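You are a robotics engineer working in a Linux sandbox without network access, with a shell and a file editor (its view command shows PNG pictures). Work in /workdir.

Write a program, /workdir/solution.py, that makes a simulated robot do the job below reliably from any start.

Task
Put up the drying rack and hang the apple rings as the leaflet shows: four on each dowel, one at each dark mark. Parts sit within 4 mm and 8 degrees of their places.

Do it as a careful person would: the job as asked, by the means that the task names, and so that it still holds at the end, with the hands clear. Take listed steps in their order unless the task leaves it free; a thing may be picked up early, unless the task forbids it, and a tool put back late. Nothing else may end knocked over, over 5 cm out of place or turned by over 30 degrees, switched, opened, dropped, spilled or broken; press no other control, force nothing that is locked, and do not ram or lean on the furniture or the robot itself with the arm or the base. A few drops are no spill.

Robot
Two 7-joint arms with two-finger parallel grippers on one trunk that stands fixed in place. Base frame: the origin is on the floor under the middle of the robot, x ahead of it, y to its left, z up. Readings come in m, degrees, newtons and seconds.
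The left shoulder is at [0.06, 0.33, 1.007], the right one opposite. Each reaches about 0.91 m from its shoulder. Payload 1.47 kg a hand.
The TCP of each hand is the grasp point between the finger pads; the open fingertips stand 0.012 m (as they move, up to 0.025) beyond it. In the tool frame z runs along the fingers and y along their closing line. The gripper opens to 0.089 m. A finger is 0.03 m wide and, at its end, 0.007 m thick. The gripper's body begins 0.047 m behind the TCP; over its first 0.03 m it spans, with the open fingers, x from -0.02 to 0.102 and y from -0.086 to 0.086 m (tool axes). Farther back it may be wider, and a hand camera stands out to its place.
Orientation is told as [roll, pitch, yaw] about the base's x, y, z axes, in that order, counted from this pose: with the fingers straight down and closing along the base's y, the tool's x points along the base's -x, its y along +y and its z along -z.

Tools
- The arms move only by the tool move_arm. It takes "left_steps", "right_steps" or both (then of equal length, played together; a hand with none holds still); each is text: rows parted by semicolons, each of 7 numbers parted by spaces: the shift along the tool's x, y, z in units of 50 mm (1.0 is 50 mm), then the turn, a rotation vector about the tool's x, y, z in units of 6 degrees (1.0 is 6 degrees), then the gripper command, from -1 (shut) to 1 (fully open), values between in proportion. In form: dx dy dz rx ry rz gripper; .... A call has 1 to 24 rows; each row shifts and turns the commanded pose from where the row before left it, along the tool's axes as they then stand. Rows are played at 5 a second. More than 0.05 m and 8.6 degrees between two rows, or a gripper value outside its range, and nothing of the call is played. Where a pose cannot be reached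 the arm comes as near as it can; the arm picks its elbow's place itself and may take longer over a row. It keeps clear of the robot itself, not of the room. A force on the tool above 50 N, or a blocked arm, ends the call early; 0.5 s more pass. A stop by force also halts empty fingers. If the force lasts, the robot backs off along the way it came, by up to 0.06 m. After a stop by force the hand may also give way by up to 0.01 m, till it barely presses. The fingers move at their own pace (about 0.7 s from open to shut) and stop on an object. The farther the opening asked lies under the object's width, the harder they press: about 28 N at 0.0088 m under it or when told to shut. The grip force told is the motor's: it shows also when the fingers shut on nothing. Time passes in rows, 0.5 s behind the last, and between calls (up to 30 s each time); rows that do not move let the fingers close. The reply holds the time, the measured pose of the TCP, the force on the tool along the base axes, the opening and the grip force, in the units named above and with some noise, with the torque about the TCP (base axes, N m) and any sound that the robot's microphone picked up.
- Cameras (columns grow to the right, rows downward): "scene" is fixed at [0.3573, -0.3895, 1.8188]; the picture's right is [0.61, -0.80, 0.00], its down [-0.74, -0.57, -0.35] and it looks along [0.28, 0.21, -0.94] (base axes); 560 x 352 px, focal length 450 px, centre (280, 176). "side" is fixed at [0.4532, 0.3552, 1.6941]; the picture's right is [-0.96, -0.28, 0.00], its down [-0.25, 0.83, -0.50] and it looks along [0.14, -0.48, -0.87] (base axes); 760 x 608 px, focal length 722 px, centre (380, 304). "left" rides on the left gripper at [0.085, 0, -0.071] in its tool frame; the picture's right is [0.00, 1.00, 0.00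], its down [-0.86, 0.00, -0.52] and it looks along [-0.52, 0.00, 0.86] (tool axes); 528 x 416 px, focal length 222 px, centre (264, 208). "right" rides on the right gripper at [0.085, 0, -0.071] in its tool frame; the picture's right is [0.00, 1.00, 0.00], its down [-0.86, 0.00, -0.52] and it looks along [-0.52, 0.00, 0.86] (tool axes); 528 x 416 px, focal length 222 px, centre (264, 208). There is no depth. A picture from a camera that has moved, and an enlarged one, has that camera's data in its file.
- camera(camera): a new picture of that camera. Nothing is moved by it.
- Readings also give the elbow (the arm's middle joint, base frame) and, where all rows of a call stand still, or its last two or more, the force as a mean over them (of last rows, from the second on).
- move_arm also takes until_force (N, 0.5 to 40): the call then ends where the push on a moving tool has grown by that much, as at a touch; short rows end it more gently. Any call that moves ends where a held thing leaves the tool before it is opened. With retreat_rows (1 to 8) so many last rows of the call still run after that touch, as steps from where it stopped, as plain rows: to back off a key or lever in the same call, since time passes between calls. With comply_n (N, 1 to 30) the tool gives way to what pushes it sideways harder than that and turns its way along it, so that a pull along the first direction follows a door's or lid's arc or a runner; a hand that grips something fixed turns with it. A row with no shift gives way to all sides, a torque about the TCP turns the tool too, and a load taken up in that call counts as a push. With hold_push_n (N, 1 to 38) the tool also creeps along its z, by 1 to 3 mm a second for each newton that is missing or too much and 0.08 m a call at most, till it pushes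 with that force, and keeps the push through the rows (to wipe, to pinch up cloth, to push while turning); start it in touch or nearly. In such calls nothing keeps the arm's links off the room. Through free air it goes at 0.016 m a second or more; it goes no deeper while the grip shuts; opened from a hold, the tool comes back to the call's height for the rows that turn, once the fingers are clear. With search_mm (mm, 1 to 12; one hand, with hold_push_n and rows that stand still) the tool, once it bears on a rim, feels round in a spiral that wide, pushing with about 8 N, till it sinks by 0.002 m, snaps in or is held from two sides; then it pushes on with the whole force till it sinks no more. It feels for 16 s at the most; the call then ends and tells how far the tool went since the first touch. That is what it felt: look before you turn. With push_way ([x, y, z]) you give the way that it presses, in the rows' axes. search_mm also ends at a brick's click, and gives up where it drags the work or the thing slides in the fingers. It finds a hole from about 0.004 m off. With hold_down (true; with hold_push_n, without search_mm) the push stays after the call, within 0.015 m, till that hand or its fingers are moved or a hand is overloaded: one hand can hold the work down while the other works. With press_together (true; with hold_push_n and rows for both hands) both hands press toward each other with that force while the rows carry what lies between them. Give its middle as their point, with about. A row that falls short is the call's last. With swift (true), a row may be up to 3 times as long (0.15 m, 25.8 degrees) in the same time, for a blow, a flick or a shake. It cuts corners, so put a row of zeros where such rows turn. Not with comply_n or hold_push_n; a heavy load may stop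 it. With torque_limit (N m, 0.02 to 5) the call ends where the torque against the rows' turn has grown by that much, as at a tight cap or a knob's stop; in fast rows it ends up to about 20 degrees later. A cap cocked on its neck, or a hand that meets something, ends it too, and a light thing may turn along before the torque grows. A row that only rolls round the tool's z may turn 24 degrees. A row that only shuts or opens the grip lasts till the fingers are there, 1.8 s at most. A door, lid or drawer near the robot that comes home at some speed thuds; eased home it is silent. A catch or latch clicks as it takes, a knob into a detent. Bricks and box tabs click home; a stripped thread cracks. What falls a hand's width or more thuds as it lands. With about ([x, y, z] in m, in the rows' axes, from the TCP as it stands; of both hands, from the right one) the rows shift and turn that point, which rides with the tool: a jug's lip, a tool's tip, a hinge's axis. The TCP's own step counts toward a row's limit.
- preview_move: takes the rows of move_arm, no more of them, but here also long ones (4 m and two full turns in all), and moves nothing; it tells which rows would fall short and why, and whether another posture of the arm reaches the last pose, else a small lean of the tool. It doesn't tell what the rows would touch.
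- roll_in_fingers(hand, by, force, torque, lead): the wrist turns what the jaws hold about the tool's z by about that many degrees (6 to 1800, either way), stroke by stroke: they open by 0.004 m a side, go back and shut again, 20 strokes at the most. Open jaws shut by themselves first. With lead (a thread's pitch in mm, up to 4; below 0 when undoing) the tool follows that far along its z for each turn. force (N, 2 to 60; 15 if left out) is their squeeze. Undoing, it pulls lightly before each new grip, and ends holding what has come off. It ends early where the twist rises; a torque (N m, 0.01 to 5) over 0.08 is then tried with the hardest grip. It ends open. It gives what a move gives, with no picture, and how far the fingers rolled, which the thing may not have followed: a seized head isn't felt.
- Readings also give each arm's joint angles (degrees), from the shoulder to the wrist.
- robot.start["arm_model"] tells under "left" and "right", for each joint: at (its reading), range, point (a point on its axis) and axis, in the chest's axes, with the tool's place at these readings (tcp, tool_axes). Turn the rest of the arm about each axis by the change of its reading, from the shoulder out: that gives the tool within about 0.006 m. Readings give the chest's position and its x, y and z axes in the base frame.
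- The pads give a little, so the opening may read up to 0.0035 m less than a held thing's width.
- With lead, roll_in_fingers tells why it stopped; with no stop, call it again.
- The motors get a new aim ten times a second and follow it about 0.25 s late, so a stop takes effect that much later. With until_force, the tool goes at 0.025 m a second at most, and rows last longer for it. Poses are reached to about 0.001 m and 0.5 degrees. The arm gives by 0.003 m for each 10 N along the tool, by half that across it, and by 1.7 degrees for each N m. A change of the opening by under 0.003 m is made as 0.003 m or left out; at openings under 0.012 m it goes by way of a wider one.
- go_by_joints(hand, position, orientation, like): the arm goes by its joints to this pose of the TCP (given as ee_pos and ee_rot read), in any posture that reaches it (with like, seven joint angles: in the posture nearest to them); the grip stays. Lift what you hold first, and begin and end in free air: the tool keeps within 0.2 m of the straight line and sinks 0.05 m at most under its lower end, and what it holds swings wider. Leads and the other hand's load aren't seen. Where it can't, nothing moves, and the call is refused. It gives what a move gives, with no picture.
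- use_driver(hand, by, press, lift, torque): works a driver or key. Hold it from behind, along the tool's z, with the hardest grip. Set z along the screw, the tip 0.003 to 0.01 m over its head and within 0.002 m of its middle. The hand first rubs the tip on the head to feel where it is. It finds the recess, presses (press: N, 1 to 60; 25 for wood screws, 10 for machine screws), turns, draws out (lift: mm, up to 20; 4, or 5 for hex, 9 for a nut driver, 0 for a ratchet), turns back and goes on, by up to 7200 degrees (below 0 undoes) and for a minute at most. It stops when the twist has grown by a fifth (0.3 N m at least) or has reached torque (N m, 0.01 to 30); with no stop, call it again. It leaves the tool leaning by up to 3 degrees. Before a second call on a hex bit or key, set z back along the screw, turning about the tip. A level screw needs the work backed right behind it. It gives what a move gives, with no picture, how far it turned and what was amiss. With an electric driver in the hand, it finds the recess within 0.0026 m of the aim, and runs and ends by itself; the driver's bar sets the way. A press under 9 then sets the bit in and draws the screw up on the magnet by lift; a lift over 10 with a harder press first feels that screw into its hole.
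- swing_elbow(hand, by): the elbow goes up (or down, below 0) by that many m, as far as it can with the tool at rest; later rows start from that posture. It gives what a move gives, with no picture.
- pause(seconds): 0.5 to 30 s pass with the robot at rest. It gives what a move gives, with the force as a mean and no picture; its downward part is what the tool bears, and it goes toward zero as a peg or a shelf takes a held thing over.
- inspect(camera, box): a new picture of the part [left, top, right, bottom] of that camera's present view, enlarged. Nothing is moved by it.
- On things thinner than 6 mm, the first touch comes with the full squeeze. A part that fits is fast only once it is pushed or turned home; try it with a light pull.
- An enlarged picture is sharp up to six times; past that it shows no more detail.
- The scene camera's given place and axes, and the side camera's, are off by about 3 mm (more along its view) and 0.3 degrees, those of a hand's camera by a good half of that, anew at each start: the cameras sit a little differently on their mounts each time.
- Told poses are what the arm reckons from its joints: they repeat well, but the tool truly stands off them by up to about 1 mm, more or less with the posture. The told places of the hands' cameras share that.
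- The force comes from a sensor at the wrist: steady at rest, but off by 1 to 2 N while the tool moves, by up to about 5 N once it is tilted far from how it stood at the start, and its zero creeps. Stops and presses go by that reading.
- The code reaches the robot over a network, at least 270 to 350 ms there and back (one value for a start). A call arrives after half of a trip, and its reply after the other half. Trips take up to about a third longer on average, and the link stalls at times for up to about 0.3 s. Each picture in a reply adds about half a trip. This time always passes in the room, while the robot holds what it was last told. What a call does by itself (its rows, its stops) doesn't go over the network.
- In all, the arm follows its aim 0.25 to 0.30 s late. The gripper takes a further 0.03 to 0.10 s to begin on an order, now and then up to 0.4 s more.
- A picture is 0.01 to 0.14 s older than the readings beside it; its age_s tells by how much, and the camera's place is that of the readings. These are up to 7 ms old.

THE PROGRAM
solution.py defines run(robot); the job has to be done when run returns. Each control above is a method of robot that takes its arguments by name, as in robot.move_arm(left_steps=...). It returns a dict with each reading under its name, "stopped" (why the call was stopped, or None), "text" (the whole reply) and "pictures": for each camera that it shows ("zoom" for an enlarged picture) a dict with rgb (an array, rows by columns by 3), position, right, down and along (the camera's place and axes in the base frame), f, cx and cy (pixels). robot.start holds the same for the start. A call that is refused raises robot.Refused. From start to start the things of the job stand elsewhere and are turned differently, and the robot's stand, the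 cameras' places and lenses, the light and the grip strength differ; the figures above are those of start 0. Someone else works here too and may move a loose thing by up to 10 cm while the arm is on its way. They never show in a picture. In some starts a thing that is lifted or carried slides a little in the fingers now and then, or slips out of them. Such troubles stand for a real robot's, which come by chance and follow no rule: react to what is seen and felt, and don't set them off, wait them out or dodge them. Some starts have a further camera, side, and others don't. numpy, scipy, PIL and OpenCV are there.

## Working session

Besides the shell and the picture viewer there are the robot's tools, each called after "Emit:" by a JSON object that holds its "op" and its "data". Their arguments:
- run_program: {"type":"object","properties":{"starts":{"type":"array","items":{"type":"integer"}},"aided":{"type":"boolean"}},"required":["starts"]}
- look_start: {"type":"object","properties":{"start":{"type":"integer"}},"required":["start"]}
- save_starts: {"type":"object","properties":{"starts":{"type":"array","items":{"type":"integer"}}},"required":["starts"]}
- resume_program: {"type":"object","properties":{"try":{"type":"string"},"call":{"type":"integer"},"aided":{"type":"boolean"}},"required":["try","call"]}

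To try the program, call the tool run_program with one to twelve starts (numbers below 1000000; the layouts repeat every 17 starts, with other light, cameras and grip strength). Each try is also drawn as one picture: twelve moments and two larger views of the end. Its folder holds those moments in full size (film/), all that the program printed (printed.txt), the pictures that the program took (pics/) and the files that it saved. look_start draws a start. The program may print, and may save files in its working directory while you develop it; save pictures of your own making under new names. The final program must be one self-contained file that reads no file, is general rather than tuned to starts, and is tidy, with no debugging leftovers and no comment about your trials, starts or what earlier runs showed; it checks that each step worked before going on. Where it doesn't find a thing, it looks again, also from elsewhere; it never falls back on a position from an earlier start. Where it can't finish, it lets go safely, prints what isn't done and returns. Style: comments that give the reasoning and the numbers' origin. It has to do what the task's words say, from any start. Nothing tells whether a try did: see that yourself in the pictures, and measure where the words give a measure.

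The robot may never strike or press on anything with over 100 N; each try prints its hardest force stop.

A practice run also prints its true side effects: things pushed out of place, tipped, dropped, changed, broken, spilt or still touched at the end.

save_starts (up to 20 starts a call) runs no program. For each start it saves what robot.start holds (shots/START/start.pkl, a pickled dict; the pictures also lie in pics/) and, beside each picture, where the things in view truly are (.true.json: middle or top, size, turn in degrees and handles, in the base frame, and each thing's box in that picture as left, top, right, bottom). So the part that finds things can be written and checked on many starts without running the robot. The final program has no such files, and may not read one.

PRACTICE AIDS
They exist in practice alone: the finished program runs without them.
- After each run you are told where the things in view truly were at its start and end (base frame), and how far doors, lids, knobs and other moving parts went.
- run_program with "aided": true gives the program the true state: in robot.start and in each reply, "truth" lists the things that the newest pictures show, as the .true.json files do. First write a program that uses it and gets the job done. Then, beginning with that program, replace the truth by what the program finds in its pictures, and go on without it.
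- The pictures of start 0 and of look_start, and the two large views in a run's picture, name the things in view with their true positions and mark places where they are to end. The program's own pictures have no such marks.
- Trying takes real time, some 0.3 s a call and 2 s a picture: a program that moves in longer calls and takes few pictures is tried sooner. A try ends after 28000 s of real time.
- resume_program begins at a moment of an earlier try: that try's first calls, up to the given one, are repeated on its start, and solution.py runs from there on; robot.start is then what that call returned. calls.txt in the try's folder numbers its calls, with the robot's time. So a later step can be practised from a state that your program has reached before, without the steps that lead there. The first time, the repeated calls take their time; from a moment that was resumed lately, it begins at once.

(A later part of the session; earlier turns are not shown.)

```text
  221   grasp True 0.057 5 J [44.3 65.4 -40.8 78.6 140.6 19.4 -106.5]
  223 > thread left Ring Dowel 0.063
  223    choose cost 0.0 room 21.7 height 89.5 plan
  230    choose cost 0.0 room 21.7 height 89.5 plan
  240 > lay right Dowel 1
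  258 > centre right 1
  262   grasp True 0.008 5 J [140.9 -59.7 -142.1 112.3 -28.9 -41.7 -105.6]
  277 > straighten
  281 > true_rings left 1
  286 > straighten
  290 > take_dowel left
  290    choose cost -56.4 room 19.1 height 2.9 take_dowel
  299   grasp True 0.008 5 J [22.9 29.9 10.4 116.7 22.6 15.5 -78.6]
  305 > take_ring right
  305    choose cost 0.8 room 30.0 height 8.0 take_ring
  310    choose cost 0.8 room 30.0 height 8.0 take_ring
  313   grasp True 0.057 5 J [12.6 37.8 -39.6 123.0 137.8 46.2 -137.9]
  315 > thread right Ring Dowel -0.063
  315    choose cost 4.0 room 10.0 height 92.9 plan
  323    choose cost 4.0 room 10.0 height 92.9 plan
  335 > take_ring right
  335    choose cost 0.0 room 30.0 height 9.0 take_ring
  344    choose cost 0.0 room 30.0 height 9.0 take_ring
  348   grasp True 0.057 5 J [18.1 32.3 -31.7 125.9 135.9 44.3 -144.0]
  349 > thread right Ring Dowel -0.021
  349    choose cost 4.0 room 10.0 height 92.9 plan
  358    choose cost 4.0 room 10.0 height 92.9 plan
  369 > take_ring right
  369    choose cost 0.0 room 30.0 height 9.0 take_ring
  378    choose cost 0.0 room 30.0 height 9.0 take_ring
  381   grasp True 0.057 5 J [-11.1 44.0 -12.2 99.2 115.2 37.8 -133.6]
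  383 > thread right Ring Dowel 0.021
  383    choose cost 0.0 room 14.1 height 89.5 plan
  391    choose cost 0.0 room 14.1 height 89.5 plan
  401 > take_ring right
  401    choose cost 0.0 room 30.0 height 9.0 take_ring
  410    choose cost 0.0 room 30.0 height 9.0 take_ring
  414   grasp True 0.057 5 J [-5.8 41.8 -0.0 99.9 132.9 24.1 -147.2]
  416 > thread right Ring Dowel 0.063
  416    choose cost 0.0 room 21.9 height 89.5 plan
  424    choose cost 0.0 room 21.9 height 89.5 plan
  434 > lay left Dowel -1
  450 > centre left -1
  454   grasp True 0.008 5 J [37.3 51.3 -7.3 111.3 10.1 -52.9 -80.2]
  471 > straighten
  476 > true_rings right -1
```

```bash
cd /workdir && ls -la . src && wc -l src/*.py && cat build.sh
```

```text
.:
total 168
drwxr-xr-x  8 agent agent  4096 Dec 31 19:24 .
drwxr-xr-x 22 root  root   4096 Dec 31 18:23 ..
drwxr-xr-x  2 agent agent  4096 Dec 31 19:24 __pycache__
-rwxr-xr-x  1 agent agent   180 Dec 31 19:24 build.sh
-rw-r--r--  1 agent agent   896 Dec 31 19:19 dev.py
-rw-r--r--  1 agent agent  1643 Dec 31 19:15 exp.py
-rw-r--r--  1 agent agent  1460 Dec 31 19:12 kin.py
-rw-r--r--  1 agent agent  3079 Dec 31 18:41 lib0.py
-rw-r--r--  1 agent agent  3508 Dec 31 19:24 mock.py
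-rw-r--r--  1 agent agent  1106 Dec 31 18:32 ov.py
-rw-r--r--  1 agent agent 28783 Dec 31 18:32 ov.txt
drwxr-xr-x  2 agent agent  4096 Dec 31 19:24 pics
drwxr-xr-x 27 agent agent  4096 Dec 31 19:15 runs
drwxr-xr-x 19 agent agent  4096 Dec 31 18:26 shots
-rw-r--r--  1 agent agent 59060 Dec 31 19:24 solution.py
drwxr-xr-x  2 agent agent  4096 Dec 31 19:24 src
drwxr-xr-x  3 agent agent  4096 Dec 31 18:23 start0
-rw-r--r--  1 agent agent  1212 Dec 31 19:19 t1.py
-rw-r--r--  1 agent agent   885 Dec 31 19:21 t2.py
-rw-r--r--  1 agent agent  1432 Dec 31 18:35 tools.py

src:
total 80
drwxr-xr-x 2 agent agent  4096 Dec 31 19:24 .
drwxr-xr-x 8 agent agent  4096 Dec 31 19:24 ..
-rw-r--r-- 1 agent agent  3496 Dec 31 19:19 a_base.py
-rw-r--r-- 1 agent agent  9236 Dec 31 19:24 b_parts.py
-rw-r--r-- 1 agent agent  5961 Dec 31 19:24 c_fit.py
-rw-r--r-- 1 agent agent     0 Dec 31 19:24 d_find.py
-rw-r--r-- 1 agent agent  1417 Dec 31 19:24 e_world.py
-rw-r--r-- 1 agent agent 15585 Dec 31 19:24 f_hand.py
-rw-r--r-- 1 agent agent 17942 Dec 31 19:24 g_job.py
-rw-r--r-- 1 agent agent  5423 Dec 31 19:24 z_dev.py
  116 src/a_base.py
  214 src/b_parts.py
  111 src/c_fit.py
    0 src/d_find.py
   34 src/e_world.py
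  330 src/f_hand.py
  361 src/g_job.py
   99 src/z_dev.py
 1265 total
#!/bin/bash
cd /workdir
if [ "$1" = final ]; then cat src/[a-y]_*.py > solution.py; else cat src/[a-z]_*.py > solution.py; fi
python -m py_compile solution.py && wc -l solution.py
```

```bash
cd /workdir && cat src/a_base.py src/b_parts.py src/c_fit.py
```

```text
"""Put up the apple-ring drying rack: four posts, then the far and the near dowel with four rings each.

The rings cannot pass the posts, so a dowel is threaded in the air, as the leaflet draws it: one
hand holds it by an end, the other slides the rings to the marks, and it is then laid in the forks.
Everything is found with the hand cameras, by fitting the parts' known outlines to the pictures.
Lengths are in m, angles in degrees, places in the base frame unless said otherwise.
"""
import itertools

import cv2
import numpy as np
from scipy.spatial.transform import Rotation

X, Y, Z = np.eye(3)

# Sizes of the kit, measured in enlarged pictures of the hand cameras.
TABLE = 0.75
MAT_THICK = 0.006
BASE_HALF = np.array([0.072, 0.130, 0.010])
SOCKET_X, SOCKET_Y, SOCKET_HALF, SOCKET_DEEP = 0.038, 0.105, 0.0095, 0.015
POST_HALF = np.array([0.009, 0.009, 0.0435])
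SLOT_HALF, SLOT_MOUTH, SLOT_DEEP = 0.0047, 0.0067, 0.011
DOWEL_HALF, DOWEL_R, DOWEL_TAPER = 0.128, 0.004, 0.003
MARKS, MARK_HALF = (-0.063, -0.021, 0.021, 0.063), 0.002
RING_R, FLESH_R, HOLE_R, RING_HALF = 0.029, 0.0284, 0.010, 0.0045


class Trouble(Exception):
    """A step did not work; the job looks around and takes it up again."""


# ---------------------------------------------------------------- poses

def norm(v):
    return np.linalg.norm(v, axis=-1)


def unit(v):
    v = np.asarray(v, float)
    return v / norm(v)[..., None]


def turn(axis, degrees):
    """Rotation matrix about a unit axis."""
    x, y, z = axis
    K = np.array([[0, -z, y], [z, 0, -x], [-y, x, 0]])
    a = np.radians(degrees)
    return np.eye(3) + np.sin(a) * K + (1 - np.cos(a)) * K @ K


def turn_of(R):
    """Rotation vector of a matrix, in degrees."""
    return np.degrees(Rotation.from_matrix(R).as_rotvec())


def turn_by(vector):
    return Rotation.from_rotvec(np.radians(vector)).as_matrix()


def frame(z, x):
    """Axes with the given z, and x as near to the given one as can be."""
    z = unit(z)
    x = unit(x - z * (x @ z))
    return np.column_stack([x, np.cross(z, x), z])


def heading_of(v):
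    return np.degrees(np.arctan2(v[1], v[0]))


def angle_between(a, b):
    return np.degrees(np.arccos(np.clip(unit(a) @ unit(b), -1, 1)))


def leaning(heading, tilt):
    """Tool axes with the fingers tilted from straight down toward a heading, the camera on top."""
    return turn(Z, heading) @ turn(Y, -tilt) @ np.diag([1.0, -1.0, -1.0])


class Pose:
    """A place p and axes R (as columns)."""

    def __init__(self, p, R=np.eye(3)):
        self.p, self.R = np.array(p, float), R

    def __mul__(self, other):
        return Pose(self.at(other.p), self.R @ other.R)

    def at(self, local):
        return self.p + np.asarray(local) @ self.R.T

    def local(self, points):
        return (points - self.p) @ self.R

    def inverse(self):
        return Pose(-self.p @ self.R, self.R.T)

    def shifted(self, by):
        return Pose(self.p + by, self.R)

    def turned(self, R, about):
        return Pose(about + R @ (self.p - about), R @ self.R)

    def toward(self, other, share):
        return Pose(self.p + share * (other.p - self.p), self.R @ turn_by(share * turn_of(self.R.T @ other.R)))

    def gap_to(self, other):
        """Distance and angle to another pose."""
        return norm(other.p - self.p), norm(turn_of(self.R.T @ other.R))


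def placing(local, R, place):
    """The pose with axes R whose point `local` lies at `place`."""
    return Pose(place - R @ np.asarray(local), R)


# ---------------------------------------------------------------- shapes

class Block:
    """A box, or a disc about its z, for clearances and for what hides what."""

    def __init__(self, pose, half, disc=False):
        self.pose, self.half, self.disc = pose, np.array(half, float), disc

    def moved(self, pose):
        return Block(pose * self.pose, self.half, self.disc)

    def distance(self, points):
        q = np.abs(self.pose.local(points))
        if self.disc:
            q = np.stack([norm(q[..., :2]), q[..., 2]], -1) - self.half[1:]
        else:
            q = q - self.half
        return norm(np.maximum(q, 0)) + np.minimum(q.max(-1), 0)

    def hides(self, eye, points, margin):
        start = self.pose.local(eye)
        way = self.pose.local(points) - start
        way[np.abs(way) < 1e-9] = 1e-9
        a, b = (-self.half - margin - start) / way, (self.half + margin - start) / way
        enter, leave = np.minimum(a, b).max(1), np.maximum(a, b).min(1)
        hit = (enter < leave) & (enter < 1) & (leave > 0)
        if self.disc:
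            ends = [start[:2] + t[:, None] * way[:, :2] for t in (enter, (enter + leave) / 2, leave)]
            hit &= norm(np.array(ends)).min(0) < self.half[0] + margin
        return hit

    def skin(self, spacing):
        """Points spread over the surface."""
        if self.disc:
            rim = circle(self.half[0], 0, 32)[0]
            return self.pose.at(np.vstack([rim + self.half[2] * Z, rim - self.half[2] * Z]))
        ticks = [np.linspace(-1, 1, int(np.ceil(2 * h / spacing)) + 1) for h in self.half]
        grid = np.stack(np.meshgrid(*ticks), -1).reshape(-1, 3)
        return self.pose.at(grid[np.abs(grid).max(1) == 1] * self.half)


def span(x, y, z):
    """The block between the given bounds."""
    bounds = np.array([x, y, z], float)
    return Block(Pose(bounds.mean(1)), np.abs(bounds[:, 1] - bounds[:, 0]) / 2)


def line(a, b, spacing):
    """Points along a straight edge, clear of its corners, with its direction at each."""
    a, b = np.array(a, float), np.array(b, float)
    count = max(1, int(round(norm(b - a) / spacing)))
    return a + np.outer((np.arange(count) + 0.5) / count, b - a), np.tile(unit(b - a), (count, 1))


def circle(radius, z, count):
    a = 2 * np.pi * np.arange(count) / count
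    out = np.column_stack([np.cos(a), np.sin(a), 0 * a])
    return radius * out + z * Z, np.cross(Z, out)


def joined(edges):
    return np.vstack([e[0] for e in edges]), np.vstack([e[1] for e in edges])


def only(edge, keep):
    return edge[0][keep], edge[1][keep]


class Part:
    """A thing of the kit. `edges(eye)` gives the edges seen from there, all in its own frame."""
    disc = False

    def __init__(self, pose):
        self.pose = pose
        self.fitted = False       # has its place in the rack

    def block(self):
        return Block(self.pose, self.half, self.disc)


class Base(Part):
    """x points away from the robot, y to the left along the dowels."""
    half = BASE_HALF

    def edges(self, eye):
        def square(centre, hx, hy, spacing):
            corners = [centre + [sx * hx, sy * hy, 0] for sx, sy in ((1, 1), (-1, 1), (-1, -1), (1, -1))]
            return [line(corners[i - 1], corners[i], spacing) for i in range(4)]
        hx, hy, hz = self.half
        found = square(hz * Z, hx, hy, 0.005)
        for sx, sy in itertools.product((-1, 1), repeat=2):
            found += square(np.array([sx * SOCKET_X, sy * SOCKET_Y, hz]), SOCKET_HALF, SOCKET_HALF, 0.003)
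        for edge, out, reach in zip(square(-hz * Z, hx, hy, 0.01), (X, Y, -X, -Y), (hx, hy, hx, hy)):
            if eye @ out > reach:
                found.append(edge)
        return joined(found)

    def seat(self, row, side):
        """Where a post belongs; row is 1 for far and -1 for near, side is 1 for left."""
        return self.pose * Pose([row * SOCKET_X, side * SOCKET_Y, self.half[2] - SOCKET_DEEP + POST_HALF[2]])

    def bed(self, row):
        """Where a dowel belongs."""
        height = self.half[2] - SOCKET_DEEP + 2 * POST_HALF[2] - SLOT_DEEP + DOWEL_R
        return self.pose * Pose([row * SOCKET_X, 0, height])


class Post(Part):
    """z points to the fork, y along its slot."""
    half = POST_HALF

    def edges(self, eye):
        h, _, top = self.half
        floor, foot = top - SLOT_DEEP, -top + 0.0015      # the foot is chamfered by 1.5 mm
        facing = {(axis, s): s * eye[axis] > h for axis in (0, 1) for s in (-1, 1)}
        found = []
        for sx, sy in itertools.product((-1, 1), repeat=2):
            if facing[0, sx] or facing[1, sy]:
                found.append(line([sx * h, sy * h, foot], [sx * h, sy * h, top], 0.004))
            if eye[2] > top:
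                found.append(line([sx * h, sy * h, top], [sx * SLOT_MOUTH, sy * h, top], 0.002))
            if facing[1, sy] or eye[2] > top:
                found.append(line([sx * SLOT_HALF, sy * h, floor], [sx * SLOT_HALF, sy * h, top - 0.004], 0.003))
        for s in (-1, 1):
            if eye[2] > top or facing[0, s]:
                found.append(line([s * h, -h, top], [s * h, h, top], 0.002))
            if eye[2] > top:
                found.append(line([s * SLOT_MOUTH, -h, top], [s * SLOT_MOUTH, h, top], 0.002))
            if facing[1, s] or eye[2] > top:
                found.append(line([-SLOT_HALF, s * h, floor], [SLOT_HALF, s * h, floor], 0.002))
            if facing[0, s]:
                found.append(line([s * h, -h, foot], [s * h, h, foot], 0.002))
            if facing[1, s]:
                found.append(line([-h, s * h, foot], [h, s * h, foot], 0.002))
        found = joined(found)
        solid = [span((-h, h), (-h, h), (foot, floor))]
        solid += [span((s * SLOT_MOUTH, s * h), (-h, h), (floor, top)) for s in (-1, 1)]
        return only(found, ~np.any([b.hides(eye, found[0], -0.0002) for b in solid], 0))


class Dowel(Part):
    """y runs along it."""
    half = np.array([DOWEL_R, DOWEL_HALF, DOWEL_R])

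    def edges(self, eye):
        front = unit(eye * [1, 0, 1])
        across = np.cross(Y, front)
        end = DOWEL_HALF - DOWEL_TAPER
        found = [line(s * DOWEL_R * across - end * Y, s * DOWEL_R * across + end * Y, 0.004) for s in (-1, 1)]
        for y, a in itertools.product(np.add.outer(MARKS, (-MARK_HALF, MARK_HALF)).ravel(), (-0.7, -0.25, 0.25, 0.7)):
            out = np.cos(a) * front + np.sin(a) * across
            found.append(([y * Y + DOWEL_R * out], [np.cross(Y, out)]))
        for s, a in itertools.product((-1, 1), (-0.5, -0.17, 0.17, 0.5)):
            # The outline of an end is its near rim, or its far rim where the end face is seen.
            out = (-1 if s * eye[1] > DOWEL_HALF else 1) * np.cos(a) * front + np.sin(a) * across
            found.append(([s * DOWEL_HALF * Y + 0.0025 * out], [np.cross(Y, out)]))
        return joined(found)


class Ring(Part):
    """z is its axis."""
    half = np.array([RING_R, RING_R, RING_HALF])
    disc = True

    def edges(self, eye):
        near = RING_HALF * np.sign(eye[2])
        found = []
        for z in (near, -near):
            rim = circle(RING_R, z, 60)
            peel_seen = np.sum(unit(eye - rim[0]) * unit(rim[0] * [1, 1, 0]), 1) > 0.1
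            if z == near and abs(eye[2]) > 0.1 * norm(eye):
                found += [only(rim, ~peel_seen), circle(FLESH_R, z, 60), circle(HOLE_R, z, 30)]
            else:
                found.append(only(rim, peel_seen))
        return joined(found)


def fingertip(gap):
    """How far the tips stand beyond the TCP: 12 mm when open, and they swing on 55 mm links."""
    return np.sqrt(0.055 ** 2 - (gap / 2 - 0.0089) ** 2) - 0.030


class Fingertips(Part):
    """The two tips as the hand's own camera sees them, in tool axes."""

    def __init__(self, pose, gap):
        super().__init__(pose)
        self.gap = gap

    def edges(self, eye):
        tip, g = fingertip(self.gap), self.gap / 2
        found = []
        for s in (-1, 1):
            found += [line([0.015, s * (g + 0.007), tip - 0.003], [0.015, s * (g + 0.007), tip - 0.013], 0.001),
                      line([0.0141, s * (g + 0.002), tip - 0.0009], [0.0141, s * (g + 0.0065), tip - 0.0009], 0.0005)]
        return joined(found)


def hand_blocks(gap):
    """The gripper in tool axes, from the stated sizes and from pictures of it."""
    tip, g = fingertip(gap), gap / 2
    blocks = []
    for s in (-1, 1):
        blocks += [span((-0.015, 0.015), (s * g, s * (g + 0.007)), (tip - 0.039, tip)),
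                   span((-0.008, 0.008), (s * g, s * (g + 0.012)), (tip - 0.055, tip - 0.005)),
                   span((-0.014, 0.014), (s * g, s * (g + 0.024)), (tip - 0.060, tip - 0.036)),
                   span((-0.014, 0.014), (0, s * (0.052 + 0.38 * gap)), (-0.075, -0.038))]
    return blocks + [span((-0.025, 0.025), (-0.05, 0.05), (-0.11, -0.047)),      # body
                     span((-0.04, 0.04), (-0.05, 0.05), (-0.25, -0.11)),         # wrist
                     span((-0.058, 0), (-0.019, 0.019), (-0.125, -0.082)),       # connector
                     span((0.074, 0.112), (-0.015, 0.015), (-0.1, -0.062)),      # camera
                     span((0.03, 0.1), (-0.008, 0.008), (-0.16, -0.09))]         # its rod


# ---------------------------------------------------------------- pictures and outline fits

class Picture:
    """A picture with its camera, and the blocks that were in the way when it was taken."""

    def __init__(self, raw, eye_error=np.zeros(3), hands=()):
        self.rgb = cv2.GaussianBlur(raw['rgb'].astype(np.float32), (0, 0), 0.8)
        self.axes = np.array([raw['right'], raw['down'], raw['along']], float)
        self.eye = np.array(raw['position'], float) + eye_error
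        self.f = raw['f']
        self.centre = np.array([raw['cx'], raw['cy']]) - 0.5
        self.size = np.array(self.rgb.shape[1::-1])
        self.hands = list(hands)
        self.slopes = [cv2.Sobel(self.rgb, cv2.CV_32F, *d, scale=1 / 8) for d in ((1, 0), (0, 1))]

    def depth(self, points):
        return (points - self.eye) @ self.axes[2]

    def pixel(self, points):
        d = (points - self.eye) @ self.axes.T
        return self.centre + self.f * d[..., :2] / np.maximum(d[..., 2:], 1e-4)

    def shows(self, points, border=2):
        uv = self.pixel(points)
        return np.all((uv > border) & (uv < self.size - 1 - border), -1)

    def sample(self, image, uv):
        uv = uv.astype(np.float32)
        return cv2.remap(image, uv[..., 0], uv[..., 1], cv2.INTER_LINEAR, borderMode=cv2.BORDER_REPLICATE)

    def outline(self, part, pose, others):
        """The part's visible edge points, and the normals of those edges in the picture."""
        points, ways = part.edges(pose.local(self.eye))
        points, ways = pose.at(points), ways @ pose.R.T
        along = self.pixel(points + 1e-4 * ways) - self.pixel(points)
        # An edge that points at the camera is too short in the picture to be told from a corner.
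        keep = self.shows(points) & (norm(along) > 0.15e-4 * self.f / np.maximum(self.depth(points), 1e-4))
        for block in [*self.hands, *others]:
            keep &= ~block.hides(self.eye, points, 0.0005)
        return points[keep], unit(along[keep] @ [[0, 1], [-1, 0]])

    def edges_across(self, uv, normals, reach):
        """Offsets (pixels) and strengths (0 to 1) of the picture's edges along each normal."""
        steps = np.arange(-reach - 1, reach + 2)
        where = uv[:, None] + steps[:, None] * normals[:, None]
        gx, gy = (self.sample(s, where) for s in self.slopes)
        nx, ny = normals.T[:, :, None, None]
        # Contrast relative to the brightness, so that a part in the hand's shadow counts the same.
        level = norm(self.sample(self.rgb, where)).mean(1, keepdims=True) + 50
        across = norm(gx * nx + gy * ny) / level
        lengthwise = norm(gy * nx - gx * ny) / level
        a, b, c = across[:, :-2], across[:, 1:-1], across[:, 2:]
        offsets = steps[1:-1] + np.clip(0.5 * (a - c) / np.minimum(a - 2 * b + c, -1e-9), -0.5, 0.5)
        clean = np.maximum(b - lengthwise[:, 1:-1], 0) ** 2
        return offsets, np.where((b > a) & (b >= c), clean / (clean + 0.025 ** 2), 0)


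def fit(part, pictures, play, reach, others=(), start=None):
    """Move a part until its outline lies on the pictures' edges.

    `play` is how far it may be from its present pose: three lengths and three angles in its own
    axes, 0 where it cannot move. Edges are sought within `reach`. Each outline point is drawn to
    the edges near it, and "near" shrinks step by step, so clutter and shadows drop out.
    Returns the pose, the share of the outline that found an edge, and the number of points seen.
    """
    play = np.r_[play[:3], np.radians(play[3:])]
    pose = start or part.pose
    support = count = 0
    for radius in (reach, reach / 2, reach / 4):
        rows = []
        for picture in pictures:
            points, normals = picture.outline(part, pose, others)
            if not len(points):
                continue
            uv, scale = picture.pixel(points), picture.depth(points) / picture.f
            # How far each point moves along its normal, in m, as the part shifts and turns.
            ray = (uv - picture.centre) / picture.f
            pull = np.column_stack([normals, -np.sum(normals * ray, 1)]) @ picture.axes @ pose.R
            slope = np.hstack([pull, np.cross(pose.local(points), pull)])
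            window = int(np.clip(1.5 * radius / scale.min(), 3, 40))
            offsets, strengths = picture.edges_across(uv, normals, window)
            rows.append((slope * play, offsets * scale[:, None], strengths, scale[:, None]))
        count = sum(len(r[0]) for r in rows)
        if count < 8:
            return pose, 0, count
        drift = part.pose.inverse() * pose
        drift = np.r_[drift.p, np.radians(turn_of(drift.R))] / np.maximum(play, 1e-9) * (play > 0)
        step = np.zeros(6)
        for blur in radius * 0.7 ** np.arange(1, 7):
            A, b, support = np.eye(6), -drift, 0
            for slope, offsets, strengths, scale in rows:
                miss = offsets - (slope @ step)[:, None]
                near = strengths * np.exp(-0.5 * (miss / np.maximum(blur, 0.8 * scale)) ** 2)
                # Neighbouring points share their errors: all of them together count as about 30
                # readings that are each good to 0.3 mm or half a pixel.
                weight = near / (near.sum(1, keepdims=True) + 0.15) * min(1, 30 / count)
                weight /= 0.0003 ** 2 + (0.5 * scale) ** 2
                A = A + (slope.T * weight.sum(1)) @ slope
                b = b + slope.T @ (weight * offsets).sum(1)
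                support += (strengths * (np.abs(miss) < np.maximum(0.0005, scale))).max(1).sum() / count
            step = np.linalg.solve(A, b)
        step *= play
        pose = pose * Pose(step[:3], turn_by(np.degrees(step[3:])))
    return pose, support, count


def best_fit(part, pictures, play, reach, others, starts):
    """The best of the fits from several first guesses."""
    return max((fit(part, pictures, play, reach, others, s) for s in starts), key=lambda found: found[1])
```

```bash
cd /workdir && cat src/e_world.py src/f_hand.py
```

```text
# ---------------------------------------------------------------- what is where

class World:
    """The parts of the kit, and everything else that the hands must keep clear of."""

    def __init__(self):
        self.base = None
        self.posts, self.dowels, self.rings = [], [], []
        self.mats = []              # blocks that fingertips may come very near to
        self.clutter = []           # blocks round low things that are no parts, such as the dowel rest
        self.tall = None            # map of the distance to walls and to the leaflet

    def parts(self):
        return [p for p in (self.base, *self.posts, *self.dowels, *self.rings) if p]

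    def distance_to_tall(self, points):
        if self.tall is None:
            return np.ones(len(points))
        cells = np.clip(np.rint((points[:, :2] - GRID_FROM) / CELL).astype(int), 0, np.array(self.tall.shape) - 1)
        return self.tall[cells[:, 0], cells[:, 1]]

    def measure(self, part, pictures, play, reach=0.004, needed=0.6):
        """Refine a part's pose from pictures; False if they do not show it there."""
        others = [p.block() for p in self.parts() if p is not part]
        pose, support, count = fit(part, pictures, play, reach, others)
        if support < needed:
            return False
        part.pose = pose
        return True


CELL, GRID_FROM, GRID_CELLS = 0.002, np.array([0.3, -0.8]), (400, 750)


# ---------------------------------------------------------------- arms and hands

class Arm:
    """The kinematics of one arm. The controller takes the least joint motion that follows the
    tool, and so does `solve`, so a move can be tried out here before it is made."""
    ELBOW_UP = np.array([0, 10, 0, 120, 0, 20, 0.0])

    def __init__(self, start, name):
        model = start['arm_model'][name]
        chest = Pose(start['chest position'], np.array(start['chest axes']).T)
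        self.at = np.array(model['at'])
        self.axes = unit(np.array(model['axis']) @ chest.R.T)
        self.points = chest.at(model['point'])
        x, _, z = np.array(model['tool_axes'])
        self.tool = chest * Pose(model['tcp'], frame(z, x))
        self.low, self.high = np.array(model['range']).T + [[3], [-3]]
        self.low[3] = 27            # the elbow is stretched at 23

    def forward(self, q):
        """The tool's pose, and each joint's place and axis."""
        link, points, axes = Pose(np.zeros(3)), [], []
        for axis, point, angle in zip(self.axes, self.points, q - self.at):
            points.append(link.at(point))
            axes.append(link.R @ axis)
            R = turn(axis, angle)
            link = link * Pose(point - R @ point, R)
        return link * self.tool, np.array(points), np.array(axes)

    def solve(self, pose, q, upright=False):
        """Joints near q for a pose, or None; `upright` also turns the elbow up."""
        for i in range(40):
            tool, points, axes = self.forward(q)
            # 0.3 m weighs turns against shifts.
            miss = np.r_[pose.p - tool.p, 0.3 * np.radians(turn_of(pose.R @ tool.R.T))]
            settling = upright and i < 25
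            if norm(miss) < 3e-4 and not settling:
                return q
            J = np.vstack([np.cross(axes, tool.p - points).T, 0.3 * axes.T])
            inverse = J.T @ np.linalg.inv(J @ J.T + (1e-5 + 0.1 * miss @ miss) * np.eye(6))
            step = np.degrees(inverse @ miss)
            if settling:
                wish = -q * [0, 0, 0.5, 0, 0.1, 0, 0]
                step += wish - inverse @ J @ wish
            q = np.clip(q + step * min(1, 20 / np.abs(step).max()), self.low, self.high)
        return None


def steps_between(a, b, length, angle):
    """Poses from a (left out) to b along the straight line, at most so far apart."""
    distance, turned = a.gap_to(b)
    count = int(max(1, np.ceil(distance / length), np.ceil(turned / angle)))
    return [a.toward(b, (i + 1) / count) for i in range(count)]


class Hand:
    WIDEST = 0.0888
    CAMERA = np.array([0.085, 0, -0.071])       # its place in tool axes
    DOWNWARD = 31                               # the tool's tilt at which it looks straight down

    def __init__(self, robot, world, name, readings):
        self.robot, self.world, self.name, self.readings = robot, world, name, readings
        self.side = 1 if name == 'left' else -1
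        self.arm = Arm(robot.start, name)
        self.other = None
        self.asked = self.WIDEST
        self.load = {}                          # part -> its pose in tool axes; the gripped one first
        self.eye_error = np.zeros(3)            # tool axes
        self.skins = {}

    # -- readings

    def read(self, key):
        return self.readings[f'{self.name}_{key}']

    @property
    def pose(self):
        told = Rotation.from_euler('xyz', self.read('ee_rot'), degrees=True).as_matrix()
        return Pose(self.read('ee_pos'), told @ np.diag([-1.0, 1.0, -1.0]))

    @property
    def joints(self):
        return np.array(self.read('joint angles'))

    @property
    def gap(self):
        return self.read('finger_gap')

    def note(self, reply):
        self.readings.update(reply)
        for hand in (self, self.other):
            for part, grip in hand.load.items():
                part.pose = hand.pose * grip
        return reply

    def carry(self, part):
        """From now on the part rides with the tool, as it lies at present."""
        self.load[part] = self.pose.inverse() * part.pose

    def holds_something(self):
        """Fingers that stopped short of what was asked, and press, have something between them."""
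        return self.gap > self.asked + (0.004 if self.asked == 0 else 0.0003) and self.read('grasp_force') > 0.5

    def blocks(self):
        return [b.moved(self.pose) for b in hand_blocks(self.gap)]

    # -- pictures

    def picture(self, raw, reply):
        self.note(reply)
        return Picture(raw, self.pose.R @ self.eye_error, self.blocks() + self.other.blocks())

    def look(self, points=None):
        """A picture; with points, one enlarged as far as it still shows them all."""
        if points is None:
            reply = self.robot.camera(camera=self.name)
            return self.picture(reply['pictures'][self.name], reply)
        lens = self.robot.start['pictures'][self.name]
        size = np.array(lens['rgb'].shape[1::-1])
        seen = (self.pose.local(points) - self.CAMERA) @ (turn(Y, -self.DOWNWARD) @ turn(Z, 90))
        uv = np.clip([lens['cx'], lens['cy']] + lens['f'] * seen[:, :2] / np.maximum(seen[:, 2:], 0.01), 0, size)
        half = size * np.clip(((np.ptp(uv, axis=0) + 30) / size).max(), 0.2, 1) / 2
        middle = np.clip((uv.min(0) + uv.max(0)) / 2, half, size - half)
        reply = self.robot.inspect(camera=self.name, box=[int(round(v)) for v in (*(middle - half), *(middle + half))])
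        return self.picture(reply['pictures']['zoom'], reply)

    def look_at(self, *parts):
        return self.look(np.vstack([p.block().skin(0.05) for p in parts]))

    def measure_load(self, part, pictures, play, reach=0.004):
        if not self.world.measure(part, pictures, play, reach):
            return False
        self.carry(part)
        return True

    def calibrate(self):
        """Find how the camera really sits on its mount, from where it sees the fingertips."""
        self.open(0.058)
        tips = Fingertips(self.pose, self.gap)
        picture = self.look(self.pose.at([[0.015, s * 0.036, 0.02] for s in (-1, 1)]))
        picture.hands = []
        starts = [tips.pose.shifted(np.array([a, 0, b]) @ picture.axes)
                  for a in (-0.003, -0.0015, 0, 0.0015, 0.003) for b in (-0.003, 0, 0.003)]
        pose, support, _ = best_fit(tips, [picture], [0.003, 0.003, 0.003, 0, 0, 0], 0.003, (), starts)
        if support > 0.8:
            self.eye_error = self.eye_error - tips.pose.local(pose.p)
        return support > 0.8

    # -- planning

    def skin(self, gap, load):
        key = round(gap, 3)
        if key not in self.skins:
            self.skins[key] = np.vstack([b.skin(0.005 if b.pose.p[2] > -0.03 else 0.012) for b in hand_blocks(key)])
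        return np.vstack([self.skins[key], *(Block(grip, p.half, p.disc).skin(0.008) for p, grip in load.items())])

    def room(self, poses, gap=None, ignore=(), load=None):
        """For each pose, how far hand and load stay from things (30 mm at most), and above table and mats."""
        load = self.load if load is None else load
        skin = self.skin(self.gap if gap is None else gap, load)
        world = self.world
        things = [p.block() for p in world.parts() if p not in load and p not in ignore]
        things += world.clutter + self.other.blocks()
        rooms, heights = [], []
        for pose in poses:
            points = pose.at(skin)
            low, high = points.min(0) - 0.03, points.max(0) + 0.03

            def nearest(blocks):
                for block in blocks:
                    size = np.abs(block.pose.R) @ block.half
                    if np.all(block.pose.p + size > low) and np.all(block.pose.p - size < high):
                        yield block.distance(points).min()
            rooms.append(min([0.03, world.distance_to_tall(points).min(), *nearest(things)]))
            heights.append(min([points[:, 2].min() - TABLE, *nearest(world.mats)]))
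        return np.array(rooms), np.array(heights)

    def arm_room(self, q):
        """How far the axes of elbow, forearm and wrist stay from walls and table."""
        points = self.arm.forward(q)[1]
        points = np.array([points[3], (points[3] + points[4]) / 2, points[4], points[6]])
        return min(self.world.distance_to_tall(points).min(), points[:, 2].min() - TABLE)

    def follow(self, stops, q):
        """The joints after straight moves from stop to stop, or None if the arm cannot make them."""
        needed = min(0.085, self.arm_room(q) - 0.002)       # the links are up to 75 mm thick from their axes
        for a, b in zip(stops, stops[1:]):
            for pose in steps_between(a, b, 0.04, 10):
                q = self.arm.solve(pose, q)
                if q is None or self.arm_room(q) < needed:
                    return None
        return q

    def can_make(self, *stops):
        """Whether the arm, elbow up, reaches the first pose and can go on through the others."""
        q = self.arm.solve(stops[0], Arm.ELBOW_UP, upright=True)
        return q is not None and self.arm_room(q) > 0.085 and self.follow(stops, q) is not None

    def route(self, goal, then=()):
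        """Stops of a free way to the goal: straight if that is clear, else over the top."""
        here = self.pose
        needed = min(0.012, self.room([here, goal])[0].min() - 0.001)
        top = max(here.p[2], goal.p[2])
        ways = [[here, goal]]
        for height in top + np.array([0, 0.03, 0.06, 0.1, 0.15]):
            up, over = (p.shifted((height - p.p[2]) * Z) for p in (here, goal))
            ways.append([here, up, over, goal])
        ways += [[here, up, Pose(self.home.p, R), over, goal] for up, over in (w[1:3] for w in ways[2:4])
                 for R in (self.home.R, here.R, goal.R) if not self.load or len(self.load) == 1]
        for way in ways:
            way = [b for a, b in zip([None] + way, way) if a is None or max(a.gap_to(b) / np.array([1e-3, 0.5])) > 1]
            poses = [p for a, b in zip(way, way[1:]) for p in steps_between(a, b, 0.015, 5)] or [goal]
            rooms, heights = self.room(poses)
            if rooms.min() >= needed and heights.min() > 0.003 and self.follow([*way, *then], self.joints) is not None:
                return way[1:]
        return None

    def choose(self, options, gap, ignore=(), load=None, least=0.0015):
        """The best of some ways to do a thing, or None. An option is (cost, poses, ...): the hand
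        is to pass through the poses; each millimetre of room up to 12 makes up for a cost of 1."""
        ranked = []
        for option in options:
            stops = option[1]
            poses = [p for a, b in zip(stops, stops[1:]) for p in steps_between(a, b, 0.02, 10)]
            rooms, heights = self.room([stops[0], *poses], gap, ignore, load)
            if rooms.min() > least and heights.min() > 0.0004:
                ranked.append((option[0] - 1000 * min(rooms.min(), 0.012), len(ranked), option))
        return next((option for _, _, option in sorted(ranked) if self.can_make(*option[1])), None)

    # -- moving

    @property
    def home(self):
        return Pose([0.58, self.side * 0.3, 1.0], leaning(0, 35))

    def play(self, rows, **options):
        grip = 2 * self.asked / self.WIDEST - 1
        text = '; '.join(' '.join(f'{v:.5f}' for v in (*row, grip)) for row in rows)
        return self.note(self.robot.move_arm(**{f'{self.name}_steps': text}, **options))

    def open(self, gap):
        """Set the opening, and wait for the fingers (0.7 s for the whole way, 5 rows a second)."""
        rows = 2 + int(abs(self.gap - gap) / 0.02)
        self.asked = gap
        self.play([np.zeros(6)] * rows)

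    def move(self, *stops, pace=0.04, guard=None):
        """Go straight from stop to stop, `pace` per row at most, starting and ending each gently.
        With a guard (N), returns False where the tool met that force on the way."""
        rows, last = [], self.pose
        for start, stop in zip((last, *stops), stops):
            distance, turned = start.gap_to(stop)
            count = int(np.ceil(max(distance / pace, turned / min(8, 250 * pace), 0.1) * (1 if guard else np.pi / 2)))
            for i in range(1, count + 1):
                pose = start.toward(stop, i / count if guard else (1 - np.cos(np.pi * i / count)) / 2)
                rows.append((np.r_[last.local(pose.p) / 0.05, turn_of(last.R.T @ pose.R) / 6], stop))
                last = pose
        for i in range(0, len(rows), 24):
            reply = self.play([r[0] for r in rows[i:i + 24]], **({'until_force': guard} if guard else {}))
            if self.load and not self.holds_something():
                raise Slipped(self)
            if reply['stopped']:
                if guard and 'left the tool' not in reply['stopped']:
                    return False
                raise Trouble(f'the {self.name} arm was stopped: {reply["stopped"]}')
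        if self.pose.gap_to(stops[-1])[0] > 0.006:
            raise Trouble(f'the {self.name} arm fell short')
        return True

    def settle(self, goal, within=0.0005):
        """Joint friction leaves the tool up to 2 mm off; nudge it until the readings agree."""
        for _ in range(4):
            distance, turned = self.pose.gap_to(goal)
            if distance < within and turned < 600 * within:
                return
            self.move(goal, pace=0.01)

    def travel(self, goal, then=(), pace=0.04):
        """Go to a pose through free air, in a posture from which the poses `then` can be reached."""
        way = self.route(goal, then)
        if way is None and len(self.load) < 2:
            back = self.route(self.home)
            if back:
                self.move(*back, pace=pace)
            if back is not None:
                self.straighten()
                way = self.route(goal, then)
        if way is None:
            raise Trouble(f'the {self.name} hand has no free way')
        if way:
            self.move(*way, pace=pace)

    def straighten(self):
        """Go home by the joints, into the elbow-up posture. The elbow is raised first: from a low
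        posture it would swing out sideways, where a wall may be."""
        if self.read('elbow')[2] < self.arm.points[2][2] - 0.01 or abs(self.read('elbow')[1]) > 0.43:
            self.note(self.robot.swing_elbow(hand=self.name, by=0.2))
        home = self.home
        told = Rotation.from_matrix(home.R @ np.diag([-1.0, 1.0, -1.0])).as_euler('xyz', degrees=True)
        like = self.arm.solve(home, Arm.ELBOW_UP, upright=True)
        self.note(self.robot.go_by_joints(hand=self.name, position=home.p.tolist(), orientation=told.tolist(),
                                          like=like.tolist()))

    def go_home(self):
        self.travel(self.home)
        if abs(self.joints[2]) > 45 and not self.load:
            self.straighten()

    def grasp(self, part, width, asked=0.0):
        """Close on a part; False if the fingers did not stop at its width."""
        self.open(asked)
        if not self.holds_something():
            self.play([np.zeros(6)] * 2)        # the gripper is at times 0.4 s late
        if self.holds_something() and abs(self.gap - width) < 0.003:
            self.carry(part)
            return True
        return False

    def release(self, gap):
        self.load = {}
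        self.open(gap)
        if self.gap < gap - 0.003:
            self.play([np.zeros(6)] * 3)


class Slipped(Trouble):
    def __init__(self, hand):
        super().__init__(f'the {hand.name} hand lost what it held')
        self.hand = hand
```

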